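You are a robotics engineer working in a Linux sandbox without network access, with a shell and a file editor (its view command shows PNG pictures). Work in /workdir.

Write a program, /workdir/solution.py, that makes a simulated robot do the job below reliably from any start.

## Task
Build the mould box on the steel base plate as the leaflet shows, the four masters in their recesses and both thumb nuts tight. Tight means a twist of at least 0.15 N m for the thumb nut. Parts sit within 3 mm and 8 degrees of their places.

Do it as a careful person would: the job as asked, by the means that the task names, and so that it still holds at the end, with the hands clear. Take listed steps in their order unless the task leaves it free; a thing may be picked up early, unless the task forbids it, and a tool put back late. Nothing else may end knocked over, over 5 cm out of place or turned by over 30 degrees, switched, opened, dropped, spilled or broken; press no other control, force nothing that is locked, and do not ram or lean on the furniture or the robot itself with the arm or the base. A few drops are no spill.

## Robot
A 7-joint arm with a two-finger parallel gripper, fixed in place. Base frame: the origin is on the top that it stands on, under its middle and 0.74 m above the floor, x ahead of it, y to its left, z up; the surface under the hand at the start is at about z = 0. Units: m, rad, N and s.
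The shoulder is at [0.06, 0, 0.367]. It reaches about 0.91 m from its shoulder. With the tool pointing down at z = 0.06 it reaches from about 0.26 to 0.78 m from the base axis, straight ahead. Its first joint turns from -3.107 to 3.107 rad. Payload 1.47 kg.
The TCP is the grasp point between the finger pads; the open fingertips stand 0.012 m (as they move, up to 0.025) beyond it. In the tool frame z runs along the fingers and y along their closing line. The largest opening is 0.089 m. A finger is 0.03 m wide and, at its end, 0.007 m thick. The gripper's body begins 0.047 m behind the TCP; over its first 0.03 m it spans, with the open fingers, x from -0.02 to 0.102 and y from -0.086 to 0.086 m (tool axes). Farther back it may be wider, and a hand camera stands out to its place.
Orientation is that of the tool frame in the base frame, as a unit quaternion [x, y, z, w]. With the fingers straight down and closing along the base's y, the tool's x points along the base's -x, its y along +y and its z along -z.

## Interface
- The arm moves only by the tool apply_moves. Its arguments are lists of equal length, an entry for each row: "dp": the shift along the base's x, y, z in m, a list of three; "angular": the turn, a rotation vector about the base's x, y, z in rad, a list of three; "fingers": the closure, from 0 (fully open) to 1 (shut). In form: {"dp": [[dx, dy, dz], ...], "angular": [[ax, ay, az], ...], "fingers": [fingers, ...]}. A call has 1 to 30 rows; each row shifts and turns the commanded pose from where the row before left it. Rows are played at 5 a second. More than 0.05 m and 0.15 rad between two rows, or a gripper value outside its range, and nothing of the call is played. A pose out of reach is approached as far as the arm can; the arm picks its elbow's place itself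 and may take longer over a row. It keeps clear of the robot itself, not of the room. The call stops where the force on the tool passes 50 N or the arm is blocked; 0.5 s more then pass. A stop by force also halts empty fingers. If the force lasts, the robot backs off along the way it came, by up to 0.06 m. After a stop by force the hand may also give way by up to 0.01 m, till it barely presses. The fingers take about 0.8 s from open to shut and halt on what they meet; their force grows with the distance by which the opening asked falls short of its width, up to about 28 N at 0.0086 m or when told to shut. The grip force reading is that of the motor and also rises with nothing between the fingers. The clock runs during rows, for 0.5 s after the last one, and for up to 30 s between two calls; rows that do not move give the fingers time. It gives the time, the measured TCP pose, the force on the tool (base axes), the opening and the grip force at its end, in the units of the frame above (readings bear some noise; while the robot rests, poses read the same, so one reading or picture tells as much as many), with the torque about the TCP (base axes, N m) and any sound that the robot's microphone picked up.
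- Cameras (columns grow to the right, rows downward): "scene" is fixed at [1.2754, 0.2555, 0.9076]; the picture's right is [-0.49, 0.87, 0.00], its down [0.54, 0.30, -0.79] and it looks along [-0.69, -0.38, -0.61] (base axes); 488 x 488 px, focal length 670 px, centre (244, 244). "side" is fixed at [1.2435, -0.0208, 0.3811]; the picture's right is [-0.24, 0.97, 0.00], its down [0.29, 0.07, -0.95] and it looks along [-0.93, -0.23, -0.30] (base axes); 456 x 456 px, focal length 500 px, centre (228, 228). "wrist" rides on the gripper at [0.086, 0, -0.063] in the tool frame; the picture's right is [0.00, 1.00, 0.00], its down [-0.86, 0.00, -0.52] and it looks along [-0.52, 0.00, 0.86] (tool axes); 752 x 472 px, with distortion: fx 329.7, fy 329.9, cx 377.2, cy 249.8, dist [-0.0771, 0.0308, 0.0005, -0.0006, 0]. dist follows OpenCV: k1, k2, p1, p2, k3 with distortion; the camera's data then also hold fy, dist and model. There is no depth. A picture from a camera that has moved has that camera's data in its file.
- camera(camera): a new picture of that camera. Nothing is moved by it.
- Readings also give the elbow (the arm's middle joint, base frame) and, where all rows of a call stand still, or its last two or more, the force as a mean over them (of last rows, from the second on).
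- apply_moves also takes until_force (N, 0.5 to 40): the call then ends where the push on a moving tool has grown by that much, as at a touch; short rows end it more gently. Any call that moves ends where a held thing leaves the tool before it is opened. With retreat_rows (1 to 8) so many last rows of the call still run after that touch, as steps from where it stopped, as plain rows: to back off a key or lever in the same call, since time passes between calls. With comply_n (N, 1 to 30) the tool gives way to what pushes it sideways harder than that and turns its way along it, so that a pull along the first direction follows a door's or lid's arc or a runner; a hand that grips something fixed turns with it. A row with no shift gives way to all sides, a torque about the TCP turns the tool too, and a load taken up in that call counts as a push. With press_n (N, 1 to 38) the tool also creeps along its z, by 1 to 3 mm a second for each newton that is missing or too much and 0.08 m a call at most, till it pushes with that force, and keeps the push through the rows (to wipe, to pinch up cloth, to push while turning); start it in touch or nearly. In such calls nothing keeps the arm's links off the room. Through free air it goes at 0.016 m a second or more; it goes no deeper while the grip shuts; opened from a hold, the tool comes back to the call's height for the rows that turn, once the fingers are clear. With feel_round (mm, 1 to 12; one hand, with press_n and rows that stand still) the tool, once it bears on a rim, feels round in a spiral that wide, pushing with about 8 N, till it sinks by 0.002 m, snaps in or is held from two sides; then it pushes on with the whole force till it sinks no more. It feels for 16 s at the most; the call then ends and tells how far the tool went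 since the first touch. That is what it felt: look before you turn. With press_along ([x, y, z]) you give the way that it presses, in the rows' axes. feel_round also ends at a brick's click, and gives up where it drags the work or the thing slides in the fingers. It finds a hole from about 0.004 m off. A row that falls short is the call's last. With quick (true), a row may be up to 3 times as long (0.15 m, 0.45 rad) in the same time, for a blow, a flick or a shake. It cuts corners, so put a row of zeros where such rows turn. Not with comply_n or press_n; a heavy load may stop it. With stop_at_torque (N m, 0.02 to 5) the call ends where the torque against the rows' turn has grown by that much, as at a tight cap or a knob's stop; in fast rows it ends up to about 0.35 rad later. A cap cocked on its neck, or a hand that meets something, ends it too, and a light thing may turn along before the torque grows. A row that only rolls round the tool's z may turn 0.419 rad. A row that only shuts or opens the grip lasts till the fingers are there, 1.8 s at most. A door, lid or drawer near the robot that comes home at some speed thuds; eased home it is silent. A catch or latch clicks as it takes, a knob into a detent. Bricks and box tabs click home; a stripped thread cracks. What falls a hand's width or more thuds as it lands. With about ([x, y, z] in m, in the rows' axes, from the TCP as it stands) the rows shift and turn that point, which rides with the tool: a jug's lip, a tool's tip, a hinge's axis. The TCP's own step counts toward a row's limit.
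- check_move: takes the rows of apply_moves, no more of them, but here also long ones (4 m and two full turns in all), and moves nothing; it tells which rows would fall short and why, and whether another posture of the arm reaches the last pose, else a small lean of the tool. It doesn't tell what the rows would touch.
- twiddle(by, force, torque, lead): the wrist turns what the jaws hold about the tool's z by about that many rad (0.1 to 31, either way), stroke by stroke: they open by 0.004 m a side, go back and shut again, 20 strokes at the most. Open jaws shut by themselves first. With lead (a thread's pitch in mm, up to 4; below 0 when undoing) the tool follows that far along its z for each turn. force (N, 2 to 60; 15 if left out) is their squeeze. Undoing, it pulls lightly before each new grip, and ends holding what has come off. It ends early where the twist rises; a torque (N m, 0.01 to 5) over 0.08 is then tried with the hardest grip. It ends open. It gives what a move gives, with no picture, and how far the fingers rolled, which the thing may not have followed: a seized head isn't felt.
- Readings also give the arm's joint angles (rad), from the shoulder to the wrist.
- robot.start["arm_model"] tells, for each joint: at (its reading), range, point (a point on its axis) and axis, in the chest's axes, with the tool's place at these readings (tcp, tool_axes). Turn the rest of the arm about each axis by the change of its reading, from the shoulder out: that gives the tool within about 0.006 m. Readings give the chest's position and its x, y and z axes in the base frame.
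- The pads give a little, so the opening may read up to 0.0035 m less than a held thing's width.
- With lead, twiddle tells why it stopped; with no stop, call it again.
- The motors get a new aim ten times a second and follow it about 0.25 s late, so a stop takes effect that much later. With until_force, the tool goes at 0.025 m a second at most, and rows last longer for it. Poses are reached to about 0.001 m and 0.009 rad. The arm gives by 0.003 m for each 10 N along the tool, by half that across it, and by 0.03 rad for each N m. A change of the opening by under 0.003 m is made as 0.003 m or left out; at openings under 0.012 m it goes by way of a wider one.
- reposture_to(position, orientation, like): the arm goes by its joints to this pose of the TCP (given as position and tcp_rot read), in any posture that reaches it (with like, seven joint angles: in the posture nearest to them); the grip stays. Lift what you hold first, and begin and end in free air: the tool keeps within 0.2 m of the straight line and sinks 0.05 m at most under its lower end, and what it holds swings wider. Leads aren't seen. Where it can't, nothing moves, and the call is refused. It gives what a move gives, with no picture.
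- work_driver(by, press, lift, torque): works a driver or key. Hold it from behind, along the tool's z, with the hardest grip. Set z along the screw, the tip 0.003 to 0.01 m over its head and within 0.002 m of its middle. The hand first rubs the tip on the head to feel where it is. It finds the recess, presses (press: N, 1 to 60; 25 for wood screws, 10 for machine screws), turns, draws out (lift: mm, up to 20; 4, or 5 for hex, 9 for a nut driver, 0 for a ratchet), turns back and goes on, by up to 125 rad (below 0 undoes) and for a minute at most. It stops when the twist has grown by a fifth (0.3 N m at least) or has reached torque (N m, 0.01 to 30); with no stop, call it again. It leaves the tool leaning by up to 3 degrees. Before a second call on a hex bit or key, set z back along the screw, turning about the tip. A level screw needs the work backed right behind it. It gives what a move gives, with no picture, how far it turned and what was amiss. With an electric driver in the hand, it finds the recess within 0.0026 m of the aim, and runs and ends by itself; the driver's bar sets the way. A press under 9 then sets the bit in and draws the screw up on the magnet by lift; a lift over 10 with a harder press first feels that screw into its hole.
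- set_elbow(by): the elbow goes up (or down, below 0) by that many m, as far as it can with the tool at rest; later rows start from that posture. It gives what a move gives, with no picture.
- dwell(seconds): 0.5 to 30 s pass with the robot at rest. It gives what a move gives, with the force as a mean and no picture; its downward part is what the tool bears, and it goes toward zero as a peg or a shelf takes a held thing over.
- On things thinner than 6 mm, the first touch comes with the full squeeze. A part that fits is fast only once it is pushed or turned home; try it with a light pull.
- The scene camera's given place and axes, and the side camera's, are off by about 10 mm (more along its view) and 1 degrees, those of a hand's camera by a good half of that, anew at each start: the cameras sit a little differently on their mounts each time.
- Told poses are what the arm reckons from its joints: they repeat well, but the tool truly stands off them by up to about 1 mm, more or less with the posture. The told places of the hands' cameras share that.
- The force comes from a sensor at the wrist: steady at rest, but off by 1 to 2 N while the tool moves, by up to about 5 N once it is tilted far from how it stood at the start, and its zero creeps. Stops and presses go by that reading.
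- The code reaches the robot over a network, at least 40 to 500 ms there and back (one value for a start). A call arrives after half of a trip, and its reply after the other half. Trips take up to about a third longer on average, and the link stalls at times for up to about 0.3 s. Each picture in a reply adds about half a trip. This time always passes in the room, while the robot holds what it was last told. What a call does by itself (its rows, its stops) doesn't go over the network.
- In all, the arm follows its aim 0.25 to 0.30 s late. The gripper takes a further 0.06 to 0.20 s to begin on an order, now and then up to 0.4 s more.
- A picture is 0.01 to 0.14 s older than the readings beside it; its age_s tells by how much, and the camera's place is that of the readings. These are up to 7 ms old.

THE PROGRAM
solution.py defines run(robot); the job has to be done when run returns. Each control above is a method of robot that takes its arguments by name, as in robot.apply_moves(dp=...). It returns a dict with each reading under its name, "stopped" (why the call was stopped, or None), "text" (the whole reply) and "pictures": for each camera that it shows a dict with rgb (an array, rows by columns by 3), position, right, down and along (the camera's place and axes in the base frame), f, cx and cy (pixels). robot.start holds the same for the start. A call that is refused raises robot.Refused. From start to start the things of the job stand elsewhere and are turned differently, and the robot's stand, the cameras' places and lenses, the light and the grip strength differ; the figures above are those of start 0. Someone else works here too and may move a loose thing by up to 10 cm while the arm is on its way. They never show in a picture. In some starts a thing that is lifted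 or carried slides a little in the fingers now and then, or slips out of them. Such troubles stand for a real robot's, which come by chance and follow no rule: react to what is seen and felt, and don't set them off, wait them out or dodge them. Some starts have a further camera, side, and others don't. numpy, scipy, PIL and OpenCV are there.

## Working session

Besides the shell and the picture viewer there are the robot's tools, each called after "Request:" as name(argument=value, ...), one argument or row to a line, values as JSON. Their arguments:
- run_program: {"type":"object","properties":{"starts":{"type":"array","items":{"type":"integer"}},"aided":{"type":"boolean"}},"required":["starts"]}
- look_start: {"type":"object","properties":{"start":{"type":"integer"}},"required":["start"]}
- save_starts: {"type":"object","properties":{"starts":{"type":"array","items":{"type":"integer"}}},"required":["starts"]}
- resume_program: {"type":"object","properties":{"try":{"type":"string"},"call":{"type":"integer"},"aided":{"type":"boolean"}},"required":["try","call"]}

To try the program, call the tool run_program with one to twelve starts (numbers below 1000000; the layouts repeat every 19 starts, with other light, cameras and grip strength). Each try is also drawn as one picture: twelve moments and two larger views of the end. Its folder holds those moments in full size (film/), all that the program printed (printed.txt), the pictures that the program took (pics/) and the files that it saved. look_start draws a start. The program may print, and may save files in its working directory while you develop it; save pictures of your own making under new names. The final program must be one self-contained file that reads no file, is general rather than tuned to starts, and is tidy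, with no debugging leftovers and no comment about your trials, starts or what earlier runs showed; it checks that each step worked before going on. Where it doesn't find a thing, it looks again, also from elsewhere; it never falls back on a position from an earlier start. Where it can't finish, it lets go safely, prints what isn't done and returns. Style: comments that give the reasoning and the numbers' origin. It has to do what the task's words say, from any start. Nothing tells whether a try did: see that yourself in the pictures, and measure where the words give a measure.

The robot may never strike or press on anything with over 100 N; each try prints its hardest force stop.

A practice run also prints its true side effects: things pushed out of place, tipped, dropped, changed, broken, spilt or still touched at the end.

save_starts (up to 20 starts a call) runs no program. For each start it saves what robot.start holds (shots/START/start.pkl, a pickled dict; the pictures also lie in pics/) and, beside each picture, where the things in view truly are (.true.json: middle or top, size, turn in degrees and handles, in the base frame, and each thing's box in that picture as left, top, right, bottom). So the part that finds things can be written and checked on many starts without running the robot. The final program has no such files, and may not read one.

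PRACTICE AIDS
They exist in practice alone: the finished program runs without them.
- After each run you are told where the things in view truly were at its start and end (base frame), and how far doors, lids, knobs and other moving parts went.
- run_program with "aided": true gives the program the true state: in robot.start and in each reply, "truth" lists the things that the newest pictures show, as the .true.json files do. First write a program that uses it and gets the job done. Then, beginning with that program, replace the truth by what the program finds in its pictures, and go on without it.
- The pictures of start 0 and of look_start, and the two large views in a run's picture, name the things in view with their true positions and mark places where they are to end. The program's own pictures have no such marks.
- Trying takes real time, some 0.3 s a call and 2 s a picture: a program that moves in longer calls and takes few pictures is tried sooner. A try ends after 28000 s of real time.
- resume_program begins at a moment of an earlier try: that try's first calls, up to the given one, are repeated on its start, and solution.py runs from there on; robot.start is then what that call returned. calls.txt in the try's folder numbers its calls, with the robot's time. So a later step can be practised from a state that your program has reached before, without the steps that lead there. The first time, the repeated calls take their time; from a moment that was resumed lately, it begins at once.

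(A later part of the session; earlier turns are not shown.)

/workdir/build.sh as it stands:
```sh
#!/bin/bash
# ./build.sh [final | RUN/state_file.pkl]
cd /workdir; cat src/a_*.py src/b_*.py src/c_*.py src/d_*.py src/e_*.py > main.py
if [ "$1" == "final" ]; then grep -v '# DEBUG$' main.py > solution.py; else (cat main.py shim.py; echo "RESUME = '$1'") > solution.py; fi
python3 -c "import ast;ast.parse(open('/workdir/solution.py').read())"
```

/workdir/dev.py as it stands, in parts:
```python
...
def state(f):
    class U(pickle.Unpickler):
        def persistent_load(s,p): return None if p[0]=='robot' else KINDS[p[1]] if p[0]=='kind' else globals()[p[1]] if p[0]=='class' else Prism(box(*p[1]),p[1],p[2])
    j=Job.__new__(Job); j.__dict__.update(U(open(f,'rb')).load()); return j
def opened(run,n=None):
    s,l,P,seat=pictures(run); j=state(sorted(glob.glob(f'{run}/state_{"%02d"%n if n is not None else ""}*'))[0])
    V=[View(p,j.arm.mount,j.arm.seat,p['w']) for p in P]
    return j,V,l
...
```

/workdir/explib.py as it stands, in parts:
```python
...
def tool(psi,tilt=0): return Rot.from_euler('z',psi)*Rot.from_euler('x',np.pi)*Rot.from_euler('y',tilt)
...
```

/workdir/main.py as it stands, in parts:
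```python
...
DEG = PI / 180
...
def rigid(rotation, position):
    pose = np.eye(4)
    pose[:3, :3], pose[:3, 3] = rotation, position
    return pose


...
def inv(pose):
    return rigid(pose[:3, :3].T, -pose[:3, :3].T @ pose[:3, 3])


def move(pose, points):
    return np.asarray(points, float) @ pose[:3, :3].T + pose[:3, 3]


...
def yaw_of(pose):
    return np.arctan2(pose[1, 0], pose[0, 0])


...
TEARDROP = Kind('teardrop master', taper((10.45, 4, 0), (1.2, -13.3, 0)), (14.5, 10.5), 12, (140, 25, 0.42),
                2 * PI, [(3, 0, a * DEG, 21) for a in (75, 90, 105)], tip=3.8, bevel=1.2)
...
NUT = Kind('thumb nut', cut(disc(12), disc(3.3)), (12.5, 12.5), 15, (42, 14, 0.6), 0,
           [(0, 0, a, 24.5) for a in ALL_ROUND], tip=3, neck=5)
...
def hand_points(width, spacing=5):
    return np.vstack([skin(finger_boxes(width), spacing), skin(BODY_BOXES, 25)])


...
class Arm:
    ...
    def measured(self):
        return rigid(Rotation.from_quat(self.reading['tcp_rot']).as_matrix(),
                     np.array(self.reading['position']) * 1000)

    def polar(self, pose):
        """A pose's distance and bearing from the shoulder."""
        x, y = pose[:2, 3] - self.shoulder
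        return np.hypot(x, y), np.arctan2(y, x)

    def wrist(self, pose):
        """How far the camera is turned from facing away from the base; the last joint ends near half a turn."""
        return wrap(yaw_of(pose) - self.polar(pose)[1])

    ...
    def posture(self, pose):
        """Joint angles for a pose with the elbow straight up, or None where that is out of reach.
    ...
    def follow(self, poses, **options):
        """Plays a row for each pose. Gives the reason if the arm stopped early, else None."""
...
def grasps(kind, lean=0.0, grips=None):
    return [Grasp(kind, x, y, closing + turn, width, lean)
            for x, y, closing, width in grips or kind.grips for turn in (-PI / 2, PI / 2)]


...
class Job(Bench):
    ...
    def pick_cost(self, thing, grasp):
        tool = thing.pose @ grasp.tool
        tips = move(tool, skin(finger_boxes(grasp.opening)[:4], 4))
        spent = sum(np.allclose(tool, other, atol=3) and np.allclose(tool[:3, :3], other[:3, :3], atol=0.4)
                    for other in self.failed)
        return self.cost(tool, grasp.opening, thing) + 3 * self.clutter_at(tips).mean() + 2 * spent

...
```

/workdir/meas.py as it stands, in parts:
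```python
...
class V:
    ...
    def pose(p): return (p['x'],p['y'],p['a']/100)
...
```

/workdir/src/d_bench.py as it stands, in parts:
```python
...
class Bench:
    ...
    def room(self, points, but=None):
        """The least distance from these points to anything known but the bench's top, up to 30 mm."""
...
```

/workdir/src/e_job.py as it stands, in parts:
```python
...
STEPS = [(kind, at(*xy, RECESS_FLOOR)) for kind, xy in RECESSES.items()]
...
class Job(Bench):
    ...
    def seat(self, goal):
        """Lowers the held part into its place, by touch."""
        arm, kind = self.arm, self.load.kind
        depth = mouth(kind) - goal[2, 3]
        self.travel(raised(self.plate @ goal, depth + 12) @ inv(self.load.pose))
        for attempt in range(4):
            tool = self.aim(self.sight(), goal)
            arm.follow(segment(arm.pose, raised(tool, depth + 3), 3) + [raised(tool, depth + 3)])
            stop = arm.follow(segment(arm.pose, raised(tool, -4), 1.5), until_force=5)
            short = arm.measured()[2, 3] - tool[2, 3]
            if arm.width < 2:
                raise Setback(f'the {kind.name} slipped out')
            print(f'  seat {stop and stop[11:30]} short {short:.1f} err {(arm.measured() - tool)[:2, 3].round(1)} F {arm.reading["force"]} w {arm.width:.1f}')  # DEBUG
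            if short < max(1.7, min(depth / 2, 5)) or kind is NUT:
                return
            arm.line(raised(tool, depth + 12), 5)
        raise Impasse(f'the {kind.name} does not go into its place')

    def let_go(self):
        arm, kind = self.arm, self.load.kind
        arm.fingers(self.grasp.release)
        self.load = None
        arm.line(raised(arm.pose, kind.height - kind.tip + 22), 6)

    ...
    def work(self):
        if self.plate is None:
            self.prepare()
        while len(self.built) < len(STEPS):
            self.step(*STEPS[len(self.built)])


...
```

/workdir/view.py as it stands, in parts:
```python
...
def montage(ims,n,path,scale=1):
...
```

```bash
cd /workdir && for s in 0 1 2 5 6 7 8; do echo == $s; grep -A400 -m1 "^corner post: cost" runs/012_start$s/debug.txt | grep -B400 -m1 -E "^short wall: cost|does not go" | grep -v "^ plate" | cut -c1-130; done
```

```text
== 0
corner post: cost 2.16 t 279
  near: score 1.06 met 0.95 moved [-0.2  1.6 -0. ] -0.3
  grip 19.9 of 20 stop None err [-0.1 -0.  -0.2] F [-0.3, 0.3, -0.4]
  held 0.78 0.85 [ 0.5  0.3 -0.5] [-0.1  0.2  1.2] plate 0.68 [ 0.2 -0.8  0.4] 0.1
  seat row 10: the force o short -0.3 err [-0.4 -0.2] F [0.0, 0.3, 0.5] w 19.9
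  sits 0.84 [-0.1 -0.1 -0.3] [-0.4  0.1  1.7]
corner post: cost 2.55 t 312
  near: score 1.11 met 0.96 moved [-0.1  0.1 -0. ] -3.6
  grip 19.9 of 20 stop None err [-0.4  0.1  0.1] F [-0.1, 0.1, 0.4]
  held 0.77 0.84 [-0.4  0.5 -0.1] [ 0.3  0.2 -0.3] plate 0.73 [0.1 0.1 0.3] 0.1
  seat row 10: the force o short -0.1 err [-0.5 -0.2] F [-0.4, 0.5, 0.2] w 19.9
  sits 0.93 [-0.   0.4 -0.5] [ 0.2 -0.1 -0.3]
corner post: cost 2.55 t 343
  near: score 1.17 met 0.98 moved [ 0.3 -1.1 -0. ] -0.5
  grip 19.9 of 20 stop None err [ 0.5 -0.5  0.4] F [0.2, -0.5, -0.1]
  held 0.80 0.87 [-0.8  0.5  0.1] [0.3 0.1 0.5] plate 0.85 [-0.7  0.1 -0.1] -0.0
  seat row 10: the force o short 0.1 err [ 0.3 -0.4] F [-0.1, 0.3, 0.2] w 19.9
  sits 0.91 [-0.3  0.4 -0.6] [ 0.1 -0.1  0.3]
corner post: cost inf t 376
  fetch lean -20 from [239. -56.] to [ 340. -129.]
  near: score 0.99 met 0.86 moved [-0.5  0.2 -0. ] 0.0
  grip 19.9 of 20 stop None err [-0.1 -0.1 -0.3] F [-0.6, 0.4, 0.5]
corner post: cost 1.00 t 404
  near: score 0.86 met 0.66 moved [ 0.8 -0.  -0. ] -0.2
  grip 19.9 of 20 stop None err [ 0.2  0.3 -0.7] F [0.3, 0.2, 0.1]
  held 0.50 0.57 [ 0.1  0.6 -0.4] [0.2 0.2 0.2] plate 0.79 [-0.5  0.3 -0.1] 0.0
  seat row 6: the force on short 6.2 err [-0.3 -0. ] F [0.1, -0.5, -0.2] w 19.9
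  held 0.48 0.55 [ 0.1 -0.  -0.1] [ 0.1  0.1 -0.1] plate 0.79 [-0.2 -0.1  0.1] 0.0
  seat row 5: the force on short 6.7 err [-0.   0.2] F [-0.7, 0.5, 0.2] w 19.9
  held 0.53 0.60 [ 0. -0.  0.] [0.1 0.1 0.3] plate 0.78 [-0.4  0.2 -0. ] 0.1
  seat row 5: the force on short 6.7 err [-0.1  0.1] F [0.1, -0.2, -0.2] w 19.9
  held 0.54 0.61 [-0.  -0.1  0. ] [0.1 0.  0.1] plate 0.79 [-0.4 -0.  -0.2] 0.0
  seat row 5: the force on short 6.8 err [ 0.2 -0.2] F [0.0, -0.4, 0.2] w 19.9
the corner post does not go into its place
== 1
corner post: cost 2.34 t 261
  near: score 1.10 met 0.96 moved [-0.2  0.1 -0. ] -3.8
  grip 20.0 of 20 stop None err [ 0.4 -0.3 -0.3] F [0.0, 0.0, 0.0]
  held 0.75 0.82 [-1.5  0.4  0.1] [0.  0.1 0.2] plate 0.76 [0.2 0.  0.1] -0.1
  seat row 6: the force on short 6.2 err [-0.2 -0.2] F [-0.1, 0.4, -0.1] w 20.0
  held 0.74 0.81 [ 0.2  0.1 -0.4] [0.1 0.1 0.2] plate 0.75 [ 0.2 -0.1 -0. ] -0.1
  seat row 6: the force on short 6.3 err [-0.4  0.1] F [0.0, 0.3, -0.3] w 20.0
  held 0.74 0.81 [-0.1 -0.   0.3] [0.  0.  0.1] plate 0.73 [ 0.2 -0.3 -0. ] -0.1
  seat row 6: the force on short 6.9 err [0.6 0.6] F [-0.2, 0.2, 0.0] w 20.0
  held 0.80 0.87 [-0.2 -0.1  0.2] [ 0.   0.1 -0.1] plate 0.76 [ 0.  -0.2  0.1] -0.1
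  seat row 10: the force o short -0.5 err [-0.3 -0.3] F [-0.3, 0.4, 0.1] w 20.0
  sits 0.96 [-0.4 -0.  -0.8] [ 0.1 -0.1  0.3]
corner post: cost 2.21 t 305
  near: score 1.05 met 0.96 moved [ 0.5  0.7 -0. ] -2.9
  grip 20.0 of 20 stop None err [-0.4  0.3 -0.7] F [0.1, 0.3, 0.0]
  held 0.73 0.80 [-0.1  0.4 -0.4] [ 0.2  0.3 -0. ] plate 0.76 [ 0.5 -0.1 -0.2] 0.1
  seat row 6: the force on short 6.9 err [-0.   0.6] F [-0.2, 0.1, -0.2] w 20.0
  held 0.71 0.78 [ 0.1 -0.   0. ] [0.1 0.1 0. ] plate 0.77 [-0.4  0.  -0.3] 0.1
  seat row 10: the force o short 0.1 err [ 0.5 -0.7] F [-0.2, 0.5, 0.3] w 20.0
  sits 0.90 [ 0.5 -0.2 -0.3] [ 0.2  0.  -0.1]
corner post: cost 2.27 t 342
  near: score 1.15 met 0.96 moved [-0.4 -1.4 -0. ] 0.6
  grip 20.0 of 20 stop None err [ 0.  -0.1 -0.3] F [0.1, -0.1, -0.1]
  held 0.73 0.80 [-0.2  0.4 -0.1] [-0.2  0.2 -1.1] plate 0.82 [-0.6 -0.2 -0.3] 0.0
  seat row 6: the force on short 6.4 err [ 0.  -0.1] F [-0.5, 0.3, 0.3] w 20.0
  held 0.74 0.81 [0.  0.1 0. ] [-0.2  0.2 -0.4] plate 0.79 [-0.8  0.1 -0.3] 0.0
  seat row 10: the force o short -0.0 err [-0.  -0.5] F [-0.1, 0.3, 0.2] w 20.0
  sits 0.84 [ 0.3 -0.2  0. ] [-0.  -0.1 -1.7]
corner post: cost 2.35 t 382
  near: score 1.08 met 0.92 moved [ 1.   1.5 -0. ] -1.1
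  grip 20.0 of 20 stop None err [-0.4 -0.  -0.6] F [0.3, 0.1, -0.3]
  held 0.76 0.83 [-0.3  0.6  0.7] [-0.   0.  -0.4] plate 0.76 [-0.7 -0.3  0.1] 0.1
  seat row 10: the force o short -0.3 err [0.  0.1] F [0.0, 0.1, 0.2] w 20.0
  sits 0.85 [ 0.2 -0.3 -0.7] [ 0.1  0.1 -0.4]
short wall: cost 4.80 t 414
== 2
corner post: cost 2.47 t 305
  near: score 1.19 met 0.98 moved [0.5 0.4 0. ] 0.2
  grip 20.0 of 20 stop None err [ 0.2  0.4 -0.2] F [0.1, 0.4, -0.1]
  held 0.83 0.90 [ 0.4  0.1 -0.3] [0.3 0.3 0.1] plate 0.83 [-0.4 -0.4  0.2] 0.1
  seat row 10: the force o short -0.3 err [-0.2 -0.2] F [-0.1, 0.5, 0.0] w 20.0
  sits 0.91 [0.3 0.1 0.1] [0.1 0.1 0.2]
corner post: cost 2.50 t 346
  near: score 1.19 met 0.97 moved [ 0.5 -0.5 -0. ] -0.9
  grip 20.0 of 20 stop None err [-0.  -0.1 -0.4] F [0.0, 0.4, -0.1]
  held 0.84 0.91 [ 1.   0.1 -0.3] [0.2 0.4 0.6] plate 0.74 [ 0.5 -0.   0.4] 0.1
  seat row 10: the force o short -0.3 err [-0.3 -0.2] F [-0.1, 0.1, 0.3] w 20.0
  sits 0.89 [ 0.2 -0.3 -0. ] [0.2 0.2 0.3]
corner post: cost 2.78 t 383
  near: score 1.14 met 0.95 moved [-0.6 -1.1 -0. ] -0.2
  grip 20.0 of 20 stop None err [-0.1 -0.1 -0.1] F [0.1, 0.1, -0.2]
  held 0.80 0.87 [ 0.6  0.2 -0.1] [ 0.1  0.3 -0.4] plate 0.69 [-0.3  0.2 -0.2] 0.0
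  seat row 10: the force o short 0.3 err [-0.1 -0.2] F [-0.1, 0.1, 0.4] w 20.0
  sits 0.90 [-0.3  0.1  0.1] [-0.1 -0.1 -0.4]
corner post: cost inf t 423
  fetch lean -20 from [256.  11.] to [350. -80.]
  near: score 1.14 met 0.96 moved [ 0.1 -0.5  0. ] -0.1
  grip 20.0 of 20 stop None err [-0.3  0.5  0.2] F [-0.1, 0.3, -0.2]
corner post: cost 1.00 t 456
  near: score 1.05 met 0.91 moved [-0.5  0.9  0. ] 0.1
  grip 20.0 of 20 stop None err [ 0.1  0.  -0.4] F [-0.4, -0.1, 0.2]
  held 0.78 0.85 [ 0.5  0.3 -0.4] [ 0.   0.2 -0.8] plate 0.77 [-0.5 -0.4  0.5] -0.0
  seat row 10: the force o short -0.6 err [-0.  -0.5] F [-0.2, 0.2, 0.7] w 20.0
  sits 0.91 [-0.2 -0.  -0.3] [-0.1  0.1 -0.7]
short wall: cost 4.27 t 492
== 5
corner post: cost 2.79 t 232
  near: score 1.11 met 0.88 moved [ 0.9 -0.1 -0. ] -0.1
  grip 20.1 of 20 stop None err [-0.2  0.1  0. ] F [0.0, -0.2, 0.3]
  held 0.69 0.76 [-0.1  0.5  0.8] [0.1 1.7 0.1] plate 0.71 [-0.2 -0.3  0.4] 0.4
  seat row 7: the force on short 5.6 err [0.1 0. ] F [-0.3, -0.6, 0.5] w 20.1
  held 0.76 0.83 [ 0. -0. -0.] [0.1 0.1 0. ] plate 0.71 [-0.1 -0.4  0.5] 0.4
  seat row 7: the force on short 5.8 err [0.1 0.4] F [-0.1, -0.3, 0.5] w 20.1
  held 0.78 0.85 [ 0. -0.  0.] [0. 0. 0.] plate 0.69 [-0.2 -0.3  0.4] 0.4
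  seat row 7: the force on short 5.5 err [-0.1  0.3] F [0.1, -0.5, -0.1] w 20.1
  held 0.76 0.83 [ 0. -0. -0.] [0.1 0.1 0.2] plate 0.71 [-0.1 -0.3  0.2] 0.4
  seat row 7: the force on short 5.4 err [-0.5 -0.2] F [0.0, -0.1, 0.3] w 20.1
the corner post does not go into its place
== 6
corner post: cost 2.02 t 274
  near: score 1.08 met 0.89 moved [ 0.2 -0.1 -0. ] -0.2
  grip 20.0 of 20 stop None err [-0.3 -0.4 -0.2] F [-0.1, 0.1, 0.6]
  held 0.72 0.80 [-0.1 -0.2  2. ] [-0.2  1.7  1. ] plate 0.68 [ 0.  -0.4  0.3] 0.2
  seat row 6: the force on short 6.4 err [-0.2  0.6] F [-0.6, 0.6, 0.6] w 20.0
  held 0.81 0.88 [0. 0. 0.] [-0.1  0.1 -0. ] plate 0.70 [-0.2 -0.4  0.6] 0.2
  seat row 6: the force on short 6.7 err [ 0.6 -0.8] F [0.1, -0.3, 0.7] w 20.0
  held 0.81 0.88 [-0.  0.  0.] [-0.1  0.1 -0.1] plate 0.69 [-0.2 -0.5  0.6] 0.2
  seat row 5: the force on short 5.9 err [-0.3  0.7] F [0.4, 0.4, 0.4] w 20.0
  held 0.78 0.85 [-0. -0.  0.] [-0.   0.   0.1] plate 0.69 [-0.2 -0.4  0.6] 0.2
  seat row 5: the force on short 6.4 err [ 0.1 -0.4] F [-0.2, -0.2, 0.6] w 20.0
the corner post does not go into its place
== 7
corner post: cost 2.24 t 302
  near: score 1.00 met 0.86 moved [-0.4 -0.6 -0. ] -0.7
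  grip 20.0 of 20 stop None err [-0.4  0.6 -0.1] F [-0.9, 0.1, -0.2]
  held 0.67 0.74 [0.8 0.1 0. ] [ 0.2  0.2 -0.1] plate 0.73 [-0.2 -0.2  0.4] 0.4
  seat row 6: the force on short 6.5 err [0.1 0.7] F [-0.6, 0.0, -0.1] w 20.0
  held 0.71 0.78 [ 0.  -0.1 -0. ] [0.2 0.1 0.2] plate 0.72 [-0.4 -0.2  0.4] 0.4
  seat row 5: the force on short 7.2 err [ 0.  -0.3] F [-0.8, -0.1, 0.4] w 20.0
  held 0.71 0.78 [-0.  -0.2  0.1] [0.2 0.2 0.9] plate 0.72 [-0.1  0.1  0.5] -0.1
  seat row 5: the force on short 7.2 err [-0.6 -0.2] F [-0.6, -0.3, 0.3] w 20.0
  held 0.69 0.76 [-0.1  0.   0.1] [0.2 0.1 0.2] plate 0.74 [-0.2  0.3  0.4] -0.1
  seat row 6: the force on short 6.3 err [0.5 0.5] F [-0.6, 0.6, 0.1] w 20.0
the corner post does not go into its place
== 8
corner post: cost 2.86 t 255
  near: score 1.11 met 0.91 moved [ 0. -1. -0.] -0.0
  grip 20.1 of 20 stop None err [-0.1  0.1  0.1] F [-0.1, 0.0, 0.6]
  held 0.75 0.82 [-0.1  0.1  0.2] [ 0.2  0.2 -0.2] plate 0.81 [-0.1 -0.6  0.1] 0.0
  seat row 10: the force o short -0.3 err [0.5 0. ] F [-0.5, 0.5, 0.9] w 20.1
  sits 0.90 [-0.3  0.4 -0.3] [-0.2  0.  -0.2]
corner post: cost 2.42 t 286
  near: score 1.11 met 0.97 moved [ 0.6 -0.1 -0. ] -0.8
  grip 20.1 of 20 stop None err [ 0.2 -0.  -0.1] F [-0.1, 0.2, 0.6]
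  held 0.69 0.76 [-0.1  0.1 -0. ] [0.2 0.3 0.5] plate 0.76 [ 0.4 -0.7  0.5] -0.2
  seat row 7: the force on short 6.2 err [0.1 0.5] F [-0.5, 0.3, 0.7] w 20.1
  held 0.80 0.87 [0.  0.  0.1] [ 0.2  0.2 -0.2] plate 0.79 [0.4 0.3 0.5] 0.1
  seat row 6: the force on short 6.2 err [-0.3 -0.7] F [-0.3, 0.3, 0.4] w 20.1
  held 0.79 0.86 [ 0.  -0.1  0. ] [0.1 0.1 0. ] plate 0.74 [ 0.4 -0.1  0.4] -0.1
  seat row 6: the force on short 6.4 err [ 0.4 -0.1] F [-0.6, 0.3, 0.2] w 20.1
  held 0.79 0.86 [-0.  -0.1  0.1] [0.1 0.1 0.1] plate 0.76 [ 0.2 -0.7  0.5] -0.2
  seat row 6: the force on short 5.9 err [0.1 0.4] F [0.1, 0.3, 0.0] w 20.1
the corner post does not go into its place
```

```bash
cd /workdir && cat load.py truth.py t9.py view.py; ls runs/012_start4/pics | tail -20
```

```text
import pickle,glob,os
exec(open('/workdir/src/a_geometry.py').read()+open('/workdir/src/b_vision.py').read()+open('/workdir/src/c_arm.py').read())
from view import montage
def pictures(run):
    start,log=pickle.load(open(f'{run}/log.pkl','rb'))
    files=sorted(glob.glob(f'{run}/pics/*_wrist.png'))[1:]
    out=[];w=start['gripper_width']*1000;k=0
    for i,(name,kw,r) in enumerate(log):
        if isinstance(r,dict):
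            if 'gripper_width' in r: w=r['gripper_width']*1000
            if r.get('pictures') and 'wrist' in r['pictures']:
                p=dict(r['pictures']['wrist']); p['rgb']=cv2.imread(files[k])[...,::-1].copy(); p['w']=w; p['call']=i; p['file']=files[k]; k+=1; out.append(p)
    T=rigid(Rotation.from_quat(start['tcp_rot']).as_matrix(),np.array(start['position'])*1000)
    return start,log,out,inv(T)@camera_pose(start['pictures']['wrist'])
import json,glob,pickle,numpy as np
def truth(s):
    out={}
    for f in glob.glob(f'shots/{s}/pics/*.true.json'):
        for t in json.load(open(f))['things']:
            out[(t['name'],tuple(t['centre']))]=t
    return list(out.values())
if __name__=='__main__':
    names=set()
    for s in range(19):
        d=pickle.load(open(f'shots/{s}/start.pkl','rb'))
        T=truth(s)
        print(s,d['position'],d['tcp_rot'],d['joint angles'],d['chest position'],list(d['pictures']),np.round(d['pictures']['scene']['position'],2))
        print('   ',' | '.join(f"{t['name'][:4]} {t['centre'][0]:.2f},{t['centre'][1]:.2f},{t['yaw']:.0f}" for t in sorted(T,key=lambda t:t['name'])))
        names|={(t['name'],tuple(t['size']),tuple(t['foot_top_z'])) for t in T}
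    for n in sorted(names): print(n)
exec(open('dev.py').read())
def pictures2(run):
    start,log=pickle.load(open(f'{run}/log.pkl','rb'))
    files=sorted(glob.glob(f'{run}/pics/*_wrist.png')); out=[];w=start['gripper_width']*1000;k=0
    if '000_' in files[0]: files=files[1:]
    for i,(name,kw,r) in enumerate(log):
        if isinstance(r,dict):
            if 'gripper_width' in r: w=r['gripper_width']*1000
            if r.get('pictures'):
                p=dict(r['pictures']['wrist']); p['rgb']=cv2.imread(files[k])[...,::-1].copy(); p['w']=w; p['call']=i; k+=1; out.append(p)
    return out
j=state('runs/007_start3/state_08_call257.pkl')
V=[View(p,j.arm.mount,j.arm.seat,p['w']) for p in pictures2('runs/007_start3')]
print(len(V)); ims=[]
for v in V[1:2]+V[4:8]:
    hold=rigid(np.diag([1,-1,-1.]),[0,0,53.3]); pv=v.tool@at(z=20)
    def show(f): 
        h=inv(v.tool)@f[0]; return f'{f[1]:.2f} {h[:3,3].round(1)} {(rotvec(h@inv(hold))/DEG).round(1)}'
    firm=fit(SHORT_WALL,v.tool@hold,[v],(1.5,.4,.4,.004,.01,.03),pivot=pv)
    fs=[fit(SHORT_WALL,v.tool@twist([0,0,dz,0,0,0])@hold,[v],(3,.4,3,.004,.1,.03),pivot=pv,reaches=(6,4,3,2,1.5)) for dz in (0,3,6)]
    print(show(firm),'|',*[show(f)+' |' for f in fs])
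    ims.append(draw(v,SHORT_WALL,max(fs,key=lambda f:f[1])[0],sc=3)[550:1400,950:1300])
montage(ims,5,'pics/a.png')
import cv2,numpy as np,pickle
def montage(ims,n,path,scale=1):
    ims=list(ims)
    H=max(i.shape[0] for i in ims);W=max(i.shape[1] for i in ims)
    ims=[cv2.copyMakeBorder(i,0,H-i.shape[0],0,W-i.shape[1],0) for i in ims]
    while len(ims)%n: ims.append(np.zeros_like(ims[0]))
    m=np.vstack([np.hstack(ims[k:k+n]) for k in range(0,len(ims),n)])
    if scale!=1: m=cv2.resize(m,None,fx=scale,fy=scale,interpolation=cv2.INTER_CUBIC if scale>1 else cv2.INTER_AREA)
    cv2.imwrite(path,m[...,::-1])
151_wrist.json
151_wrist.png
161_wrist.json
161_wrist.png
165_wrist.json
165_wrist.png
169_wrist.json
169_wrist.png
175_wrist.json
175_wrist.png
181_wrist.json
181_wrist.png
191_wrist.json
191_wrist.png
196_wrist.json
196_wrist.png
200_wrist.json
200_wrist.png
204_wrist.json
204_wrist.png
```

```bash
cd /workdir && cat > t13.py <<'E'
exec(open('dev.py').read())
run='runs/012_start4'
j,V,l=opened(run,4)
for i,(n,kw,r) in enumerate(l[148:],148):
    if n=='apply_moves':
        print(i,len(kw['dp']),(np.sum(kw['dp'],0)*1000).round(2),r['position'],r['force'],r['wrist_torque'],r['stopped'] and r['stopped'][:90])
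    else: print(i,n)
print(l[-2][2]['text'])
ims=[]
for v in V[-4:-2]:
    hold=rigid(np.diag([1,-1,-1.]),[0,0,0])
    for t in j.loose:
        pass
    ims.append(cv2.resize(((v.picture['rgb']/255.)**0.5*255).astype(np.uint8)[180:460,240:520],None,fx=3,fy=3,interpolation=cv2.INTER_CUBIC))
montage(ims,2,'pics/a.png')
E
python3 t13.py
```

```text
148 3 [0. 0. 0.] [0.5471, -0.244, 0.0743] [0.7, 0.9, -0.5] [-0.14, 0.11, -0.01] None
149 2 [0.   0.   4.33] [0.5476, -0.2439, 0.079] [0.7, 0.2, -0.4] [-0.03, 0.11, 0.0] None
150 13 [-159.85  142.27   12.26] [0.3869, -0.1015, 0.0905] [0.9, 0.4, -0.3] [-0.06, 0.13, -0.01] None
151 reposture_to
152 2 [0. 0. 0.] [0.3874, -0.1009, 0.0909] [0.3, 0.4, -0.2] [-0.06, 0.05, 0.0] None
153 camera
154 4 [  0.36   0.12 -14.  ] [0.3881, -0.1017, 0.0768] [0.1, 0.1, -0.5] [-0.02, 0.02, 0.0] None
155 6 [  0.   0. -30.] [0.3881, -0.1012, 0.0471] [0.5, 0.4, -0.2] [-0.06, 0.08, 0.0] None
156 3 [0. 0. 0.] [0.3877, -0.1012, 0.0469] [0.2, 0.2, -0.3] [-0.04, 0.04, 0.0] None
157 4 [ 0.  0. 20.] [0.3874, -0.1013, 0.0671] [0.3, 0.4, -0.8] [-0.05, 0.05, 0.0] None
158 5 [ 0.  0. 64.] [0.3879, -0.1016, 0.1311] [0.0, 0.2, -1.1] [-0.04, 0.0, -0.01] None
159 16 [  79.39 -167.77    0.  ] [0.4673, -0.2696, 0.131] [0.5, 0.3, -0.6] [-0.05, 0.08, 0.0] None
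160 reposture_to
161 4 [  0.   0. -56.] [0.4676, -0.2686, 0.0749] [0.3, 0.5, -0.5] [-0.08, 0.05, 0.0] None
162 camera
163 4 [-0.33 -0.7  -8.78] [0.4671, -0.2697, 0.0662] [0.1, 0.4, -0.4] [-0.05, 0.02, 0.0] None
164 10 [  0.   0. -15.] [0.4672, -0.2699, 0.0629] [0.1, 0.6, 0.1] [-0.09, 0.04, 0.0] stopped in row 5: the force on the tool changed by as much as was asked; the commanded pos
165 3 [-0.33  0.12 12.31] [0.4667, -0.2696, 0.0751] [0.1, 0.6, -0.7] [-0.08, 0.02, -0.01] None
166 camera
167 4 [ 0.18  0.17 -8.93] [0.4665, -0.2696, 0.0657] [0.1, 0.7, -0.7] [-0.12, 0.01, -0.01] None
168 10 [  0.   0. -15.] [0.4665, -0.2691, 0.0626] [0.0, 0.0, -0.5] [0.0, 0.0, -0.01] stopped in row 5: the force on the tool changed by as much as was asked; the commanded pos
169 3 [ 0.56 -0.51 12.67] [0.4674, -0.2705, 0.0747] [0.3, 0.2, -0.5] [-0.02, 0.06, 0.0] None
170 camera
171 4 [ 0.23 -0.13 -8.36] [0.4675, -0.2701, 0.0659] [0.5, 0.2, -0.4] [-0.02, 0.09, 0.0] None
172 10 [  0.   0. -15.] [0.468, -0.2704, 0.0629] [-0.1, 0.2, 0.4] [-0.01, 0.02, 0.0] stopped in row 5: the force on the tool changed by as much as was asked; the commanded pos
173 3 [-0.71  0.66 13.01] [0.4668, -0.2691, 0.0756] [0.5, 0.2, -0.3] [-0.03, 0.07, -0.01] None
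174 camera
175 5 [-0.12  0.01 -9.48] [0.4672, -0.2701, 0.0656] [0.5, 0.4, -0.3] [-0.05, 0.08, 0.0] None
176 10 [  0.   0. -15.] [0.4669, -0.2691, 0.0619] [0.5, 0.7, 0.0] [-0.01, 0.07, -0.01] stopped in row 5: the force on the tool changed by as much as was asked; the commanded pos
177 3 [ 0.27 -0.63 13.54] [0.4671, -0.27, 0.0755] [0.7, 0.1, -0.7] [-0.02, 0.11, -0.01] None
time_s: 306.3
position: [0.4669, -0.2691, 0.0619]
tcp_rot: [1.0, 0.002, -0.001, 0.002]
force: [0.5, 0.7, 0.0]
wrist_torque: [-0.01, 0.07, -0.01]
gripper_width: 0.02
grasp_force: 27.5
joint angles: [-0.583, 0.555, -0.002, 2.159, -0.005, 0.426, -0.583]
elbow: [0.226, -0.1099, 0.588]
joints allow a turn about the tool's z of: [4.363, -3.142]
chest position: [0.0, 0.0, 0.367]
chest axes: [[1.0, 0.0, 0.0], [0.0, 1.0, 0.0], [0.0, 0.0, 1.0]]
stopped in row 5: the force on the tool changed by as much as was asked; the commanded pose now lies on the row's line, as far along as the tool got
```

View /workdir/pics/a.png

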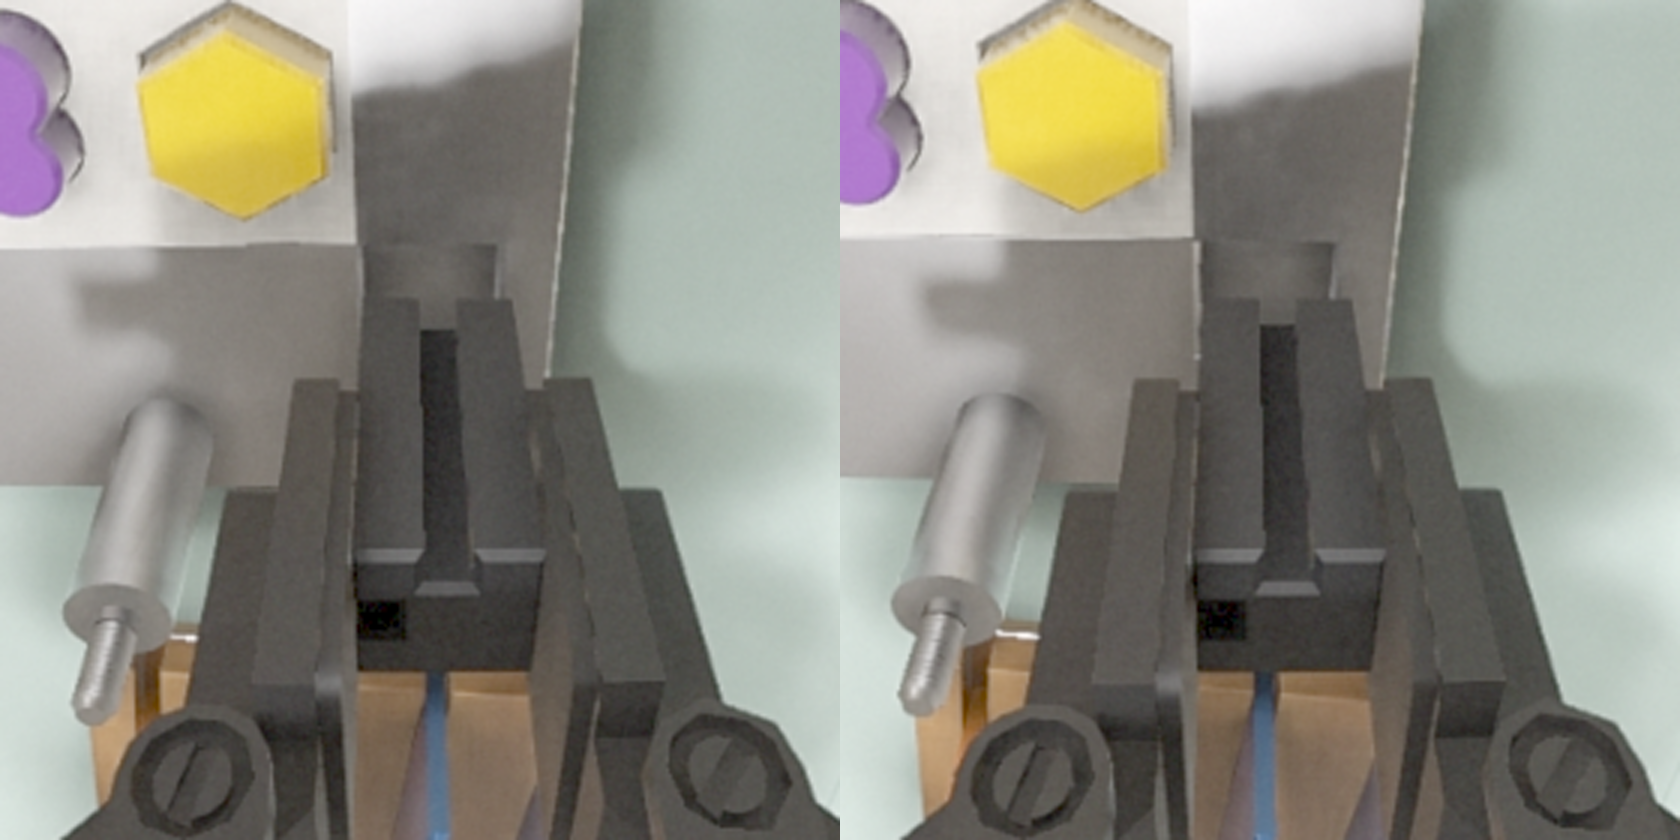

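```bash
cd /workdir && python3 - <<'E'
import re
s=open('src/e_job.py').read()
s=s.replace("""            if short < max(1.7, min(depth / 2, 5)) or kind is NUT:
                return
""","""            if short < max(1.7, min(depth / 2, 5)) or kind is NUT:
                return
            t0, before = arm.reading['time_s'], arm.measured()
            stop = arm.follow([arm.pose] * 2, press_n=8, feel_round=3)
            arm.pose = arm.measured()
            short = arm.measured()[2, 3] - tool[2, 3]
            print(f'  feel short {short:.1f} off {(inv(tool) @ arm.measured())[:2, 3].round(1)} from {(inv(tool) @ before)[:2, 3].round(1)} t {arm.reading["time_s"] - t0:.1f} F {arm.reading["force"]} {arm.reading["text"].split("chest axes")[1][50:]}')  # DEBUG
            if short < max(1.7, min(depth / 2, 5)):
                return
""")
s=s.replace("while len(self.built) < len(STEPS):","while len(self.built) < 8:")
open('src/e_job.py','w').write(s)
E
./build.sh 012_start4/state_04_call148.pkl
```

```text
(no output)
```

Request:
resume_program(
  try="012_start4",
  call=148,
  aided=true,
)

```text
start 4: the program ran to its end; ended at 419 s after 84 calls; force stops 0; side effects: none; picture: runs/013_start4/film.png
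truly, at the start (base frame, m): ring master middle [0.725, -0.02, 0.006], turned -163.0 degrees; hexagon master middle [0.757, -0.08, 0.006], turned 100.0 degrees; teardrop master middle [0.399, -0.048, 0.006], turned -110.0 degrees; heart master middle [0.406, -0.345, 0.006], turned -110.0 degrees; corner post middle [0.294, -0.087, 0.022], turned -128.0 degrees; corner post middle [0.481, -0.107, 0.022], turned 49.0 degrees; corner post middle [0.388, -0.101, 0.022], turned 108.0 degrees; corner post middle [0.542, -0.357, 0.022], turned -83.0 degrees; long wall middle [0.311, -0.264, 0.024], turned 173.0 degrees; long wall middle [0.307, -0.293, 0.024], turned 173.0 degrees; short wall middle [0.318, -0.204, 0.024], turned 173.0 degrees; short wall middle [0.315, -0.234, 0.024], turned 173.0 degrees; clamp frame middle [0.719, -0.268, 0.004], turned -96.0 degrees; thumb nut middle [0.534, -0.07, 0.008], turned 151.0 degrees; thumb nut middle [0.62, -0.337, 0.008], turned -173.0 degrees; moulding base plate middle [0.524, -0.225, 0.033], turned 180.0 degrees
truly, at the end (base frame, m): ring master middle [0.547, -0.242, 0.019], turned 165.0 degrees; hexagon master middle [0.5, -0.243, 0.019], turned 60.0 degrees; teardrop master middle [0.548, -0.209, 0.019], turned -90.0 degrees; heart master middle [0.5, -0.208, 0.019], turned 180.0 degrees; corner post middle [0.581, -0.268, 0.03], turned -90.0 degrees; corner post middle [0.581, -0.182, 0.03], turned 1.0 degrees; corner post middle [0.467, -0.268, 0.03], turned -180.0 degrees; corner post middle [0.467, -0.182, 0.03], turned 90.0 degrees; long wall middle [0.311, -0.264, 0.024], turned 173.0 degrees; long wall middle [0.307, -0.293, 0.024], turned 173.0 degrees; short wall middle [0.318, -0.204, 0.024],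 turned 173.0 degrees; short wall middle [0.315, -0.234, 0.024], turned 173.0 degrees; clamp frame middle [0.719, -0.268, 0.004], turned -96.0 degrees; thumb nut middle [0.534, -0.07, 0.008], turned 151.0 degrees; thumb nut middle [0.62, -0.337, 0.008], turned -173.0 degrees; moulding base plate middle [0.524, -0.225, 0.033], turned 180.0 degrees
real 202 cpu 5
```

```bash
cd /workdir && cat runs/013_start4/debug.txt
```

```text
corner post: cost 2.35 t 265
  near: score 1.02 met 0.91 moved [-0.  -0.7 -0. ] 0.9
  grip 20.0 of 20 stop None err [ 0.2  0.2 -0.2] F [0.4, 0.2, 0.1]
  held 0.72 0.79 [ 0.  -0.5 -0.1] [-0.2  0.3  0.2] plate 0.69 [-0.6  0.3  0.5] 0.3
  seat row 6: the force on short 5.7 err [0.4 0.7] F [0.5, 0.3, -0.6] w 20.0
  feel short -0.0 off [-1.4 -1.6] from [ 0.4 -0.7] t 10.8 F [0.4, 0.8, 0.6] 0]]
stopped in row 2: it sank and bears again, or is held from two sides; the commanded pose is now the measured one
 plate 0.74 [-0.5 -0.1  0.5] 0.3
  sits 0.88 [ 0.3 -0.7 -0.4] [-0.1  0.2  0.2]
corner post: cost 2.61 t 308
  near: score 1.07 met 0.91 moved [-0.9 -0.3  0. ] 0.8
  grip 20.0 of 20 stop None err [ 0.4 -0.  -0.2] F [0.2, 0.2, -0.1]
  held 0.75 0.82 [-0.3 -0.6 -0.3] [-0.1  0.3 -0.1] plate 0.69 [-0.5 -0.4  0.2] -0.2
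  seat row 6: the force on short 6.5 err [-0.2  0.9] F [0.7, 1.5, -0.7] w 20.0
  feel short 0.3 off [-1.1 -1.1] from [-0.2 -0.9] t 9.9 F [1.1, 1.1, -0.2] 0]]
stopped in row 2: it sank and bears again, or is held from two sides; the commanded pose is now the measured one
 plate 0.71 [-0.4 -0.2 -0.1] -0.3
  sits 0.91 [ 0.1 -0.1 -0.1] [ 0.2 -0.3  0.5]
corner post: cost 2.27 t 351
  near: score 1.08 met 0.89 moved [ 0.  0. -0.] 0.9
  grip 20.0 of 20 stop None err [-0.1 -0.2 -0.2] F [0.0, 0.1, -0.3]
  held 0.76 0.83 [-0.  -0.5 -0.2] [-0.1  0.3  0.5] plate 0.74 [-0.3  0.4 -0.4] -0.1
  seat row 10: the force o short 0.3 err [ 0.7 -0.1] F [0.1, 0.0, 0.7] w 20.0
 plate 0.79 [0.3 0.1 0.1] 0.0
  sits 0.86 [-0.3 -0.3 -0.2] [-0.  -0.3  0.6]
corner post: cost 3.22 t 381
  near: score 1.05 met 0.85 moved [-0.2 -1.1 -0. ] 1.1
  grip 20.0 of 20 stop None err [-0.4  0.1 -0.1] F [0.7, -0.1, -0.4]
  held 0.73 0.80 [-0.6 -0.7  0. ] [-0.1  0.1 -0.2] plate 0.75 [-0.3  0.5 -0.1] 0.2
  seat row 10: the force o short 0.3 err [ 0.5 -0.1] F [1.2, 0.4, 0.4] w 20.0
 plate 0.81 [0.3 0.5 0.4] 0.0
  sits 0.87 [-0.4  0.3 -0.3] [-0.2  0.1  0.4]
```

```bash
cd /workdir && head -40 runs/012_start5/debug.txt; grep -n -B8 -A25 "left the tool" runs/012_start2/debug.txt; cat > t14.py <<'E'
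exec(open('dev.py').read())
j=state(glob.glob('runs/012_start5/state_01*')[0])
t=[t for t in j.loose if t.kind is TEARDROP][0]
print(t.pose[:3,3], yaw_of(t.pose)/DEG, j.arm.polar(t.pose))
for lean in np.array([0, 10, -10, 20, -20, 30, -28, -35,-40]) * DEG:
    o=grasps(t.kind,lean)
    print(round(lean/DEG),[ (j.arm.posture(t.pose@g.tool) is not None, round(j.arm.wrist(t.pose@g.tool)/DEG), round(j.room(move(t.pose@g.tool,hand_points(g.opening)),t),1), round(float(j.pick_cost(t,g)),1)) for g in o])
E
python3 t14.py | sed 's/np.float64//g'
```

```text
plate? [533.9 210.6  16.8] -134.2 0.84
calib [0.77, 0.83, 0.7, 0.81, 0.75, 0.8]
mount [ 0.46  2.87 16.54  0.46 -1.37  1.28] plate [529.66 211.62] rms 0.40
calib [0.74, 0.8, 0.66, 0.77, 0.72, 0.77]
mount [ 0.43  2.89 16.53  0.47 -1.35  1.27] plate [529.66 211.61] rms 0.40
clamp frame 1.60@609,415 0.82@362,94
corner post 1.76@336,251 1.72@642,153 1.65@396,228 1.61@676,182 0.52@209,10
long wall 1.85@372,95 1.78@393,74 1.49@349,115
short wall 1.48@331,136 1.29@383,64 1.28@362,85
teardrop master 1.79@224,189 1.17@413,304
heart master 1.66@507,57 1.10@417,302
ring master 1.76@486,363 1.18@610,111
hexagon master 1.80@415,302 1.55@610,111
thumb nut 1.69@609,111 1.69@697,521 1.41@231,51
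hexagon master: cost 2.62 t 111
  near: score 1.24 met 0.95 moved [-0.1 -0.  -0. ] 0.1
  grip 23.1 of 23.4 stop None err [-0.1  0.   0.3] F [0.2, -0.3, 0.3]
  held 0.88 0.95 [-0.1  0.5  0.3] [ 0.   0.  -0.3] plate 0.62 [ 0.3 -0.4  0.2] 0.2
  seat row 7: the force on short 0.2 err [ 0.6 -0.6] F [0.1, -0.2, 0.7] w 23.1
 plate 0.67 [0.1 0.1 0.2] 0.2
  sits 0.91 [ 0.1  0.5 -0.2] [0. 0. 0.]
teardrop master: cost inf t 169
Trying again: the teardrop master cannot be reached.
teardrop master: cost inf t 169
Trying again: the teardrop master cannot be reached.
teardrop master: cost inf t 169
Trying again: the teardrop master cannot be reached.
teardrop master: cost inf t 169
Trying again: the teardrop master cannot be reached.
teardrop master: cost inf t 169
Trying again: the teardrop master cannot be reached.
teardrop master: cost inf t 169
Trying again: the teardrop master cannot be reached.
teardrop master: cost inf t 169
Trying again: the teardrop master cannot be reached.
SKIPPED teardrop master
heart master: cost 3.66 t 169
  near: score 0.91 met 0.89 moved [-0.1  0.9 -0. ] 1.4
  grip 25.1 of 25 stop None err [-0.4  0.2 -0.2] F [0.2, -0.4, 0.1]
  held 0.73 0.80 [-0.2  0.5 -0.2] [ 0.  -0.   0.1] plate 0.74 [ 0.2 -0.1 -0.1] 0.1
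104-  grip 4.0 of 4 stop None err [ 0.1  0.  -0.1] F [-0.2, 0.3, -0.3]
105-  held 0.70 0.77 [-0.1  0.   0.8] [ 0.  -0.4  0.2] plate 0.89 [-0.2 -0.1 -0.1] -0.0
106-  seat row 29: the force o short -0.4 err [0.  0.3] F [0.0, 0.0, 0.6] w 4.0
107- plate 0.86 [-0.2 -0.2 -0.2] -0.0
108-  sits 0.94 [-0.2 -0.1 -0.3] [0.1 0.3 0.1]
109-clamp frame: cost 2.45 t 687
110-  near: score 1.03 met 0.70 moved [ 0.6 -0.2 -0. ] -0.3
111-  grip 14.8 of 15 stop None err [-0.2  0.   0.3] F [0.2, -0.3, -0.3]
112:Trying again: the arm stopped on its way (stopped in row 4: the held thing left the tool; the commanded pose is now the measured one).
113-  width 0.0
114-clamp frame 1.74@569,-301 0.72@605,-185
115-clamp frame: cost 2.03 t 727
116-  near: score 1.01 met 0.76 moved [ 0.   0.4 -0. ] 0.0
117-  grip 14.8 of 15 stop None err [-0. -0.  0.] F [-0.4, 0.0, 0.9]
118-  held 0.77 0.84 [-0.  -0.1 -0.2] [ 0.  -0.   0.3] plate 0.92 [-0.3 -0.2 -0.7] -0.0
119-  seat row 14: the force o short 0.9 err [ 0.4 -0.3] F [-0.5, 0.0, 0.5] w 14.8
120- plate 0.88 [-0.5 -0.4 -0.2] -0.1
121-  sits 0.83 [-0.   0.4  0.4] [0.1 0.2 0.1]
122-thumb nut: cost 1.86 t 770
123-  near: score 0.96 met 0.88 moved [-0.1  0.3 -0. ] 0.0
124-  grip 24.0 of 24.5 stop None err [ 0.  -0.3  0.1] F [0.1, -0.3, 0.3]
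125-  held 0.87 0.94 [0.  0.1 0.3] [-0.   0.2  0. ] plate 0.81 [ 0.1 -0.3  0.5] -0.0
126-  seat row 4: the force on short 4.4 err [-0.1  0.3] F [0.7, 0.2, -1.7] w 24.0
127- plate 0.82 [ 0.5 -0.3  0.7] -0.0
128-  sits 0.46 [-1.9  0.1 -0.7] [-0.  -0.2 -0. ]
129-thumb nut: cost 1.90 t 806
130-  near: score 1.21 met 0.85 moved [ 0.3 -0.4 -0. ] 0.0
131-  grip 24.8 of 24.5 stop None err [0.3 0.  0.1] F [-0.2, 0.1, -0.2]
132-  held 0.89 0.96 [-0.1  0.   0.3] [-0.   0.2  0. ] plate 0.86 [-0.6 -0.3  0.2] 0.0
133-  seat row 5: the force on short 4.6 err [0.3 0.2] F [0.5, -0.5, -3.6] w 24.8
134- plate 0.85 [-0.6 -0.5  0.4] 0.1
135-  sits 0.32 [ 0.3  1.3 -0.9] [-0.1  0.  -0. ]
[223.64961263 188.54340035  -0.00008216] -34.90873447050454 ((249.6693979761647), (0.8565280613596877))
0 [(True, -98, (-29.2), inf), (True, 82, (-34.2), inf), (True, -83, (-27.2), inf), (True, 97, (-34.2), inf), (True, -68, (-16.5), inf), (True, 112, (-34.2), inf)]
10 [(True, -98, (-34.9), inf), (True, 81, (-20.3), inf), (True, -83, (-32.4), inf), (True, 96, (-20.3), inf), (True, -68, (-22.4), inf), (False, 111, (-19.6), inf)]
-10 [(True, -99, (-20.3), inf), (True, 82, (-52.0), inf), (True, -84, (-20.3), inf), (True, 97, (-52.0), inf), (True, -69, (-9.5), inf), (True, 112, (-52.0), inf)]
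20 [(False, -98, (-41.5), inf), (False, 82, (-13.9), inf), (False, -83, (-38.1), inf), (False, 97, (-12.3), inf), (False, -68, (-29.3), inf), (False, 112, (-9.3), inf)]
-20 [(True, -98, (-13.9), inf), (True, 82, (-50.6), inf), (True, -83, (-12.3), inf), (True, 97, (-50.6), inf), (True, -68, (0.5), 9.8), (True, 112, (-50.6), inf)]
30 [(False, -99, (-46.9), inf), (False, 83, (-10.1), inf), (False, -84, (-46.9), inf), (False, 98, (-0.4), inf), (False, -69, (-46.9), inf), (False, 112, (5.1), inf)]
-28 [(True, -98, (-10.7), inf), (True, 81, (-48.0), inf), (True, -83, (-2.8), inf), (True, 96, (-48.5), inf), (True, -68, (0.8), 6.2), (True, 111, (-48.5), inf)]
-35 [(True, -97, (-7.2), inf), (True, 80, (-52.3), inf), (True, -82, (-3.3), inf), (True, 95, (-52.3), inf), (True, -67, (-3.3), inf), (True, 111, (-52.3), inf)]
-40 [(True, -97, (-6.9), inf), (True, 80, (-48.2), inf), (True, -82, (-6.9), inf), (True, 95, (-48.2), inf), (True, -67, (-6.9), inf), (True, 110, (-48.2), inf)]
```

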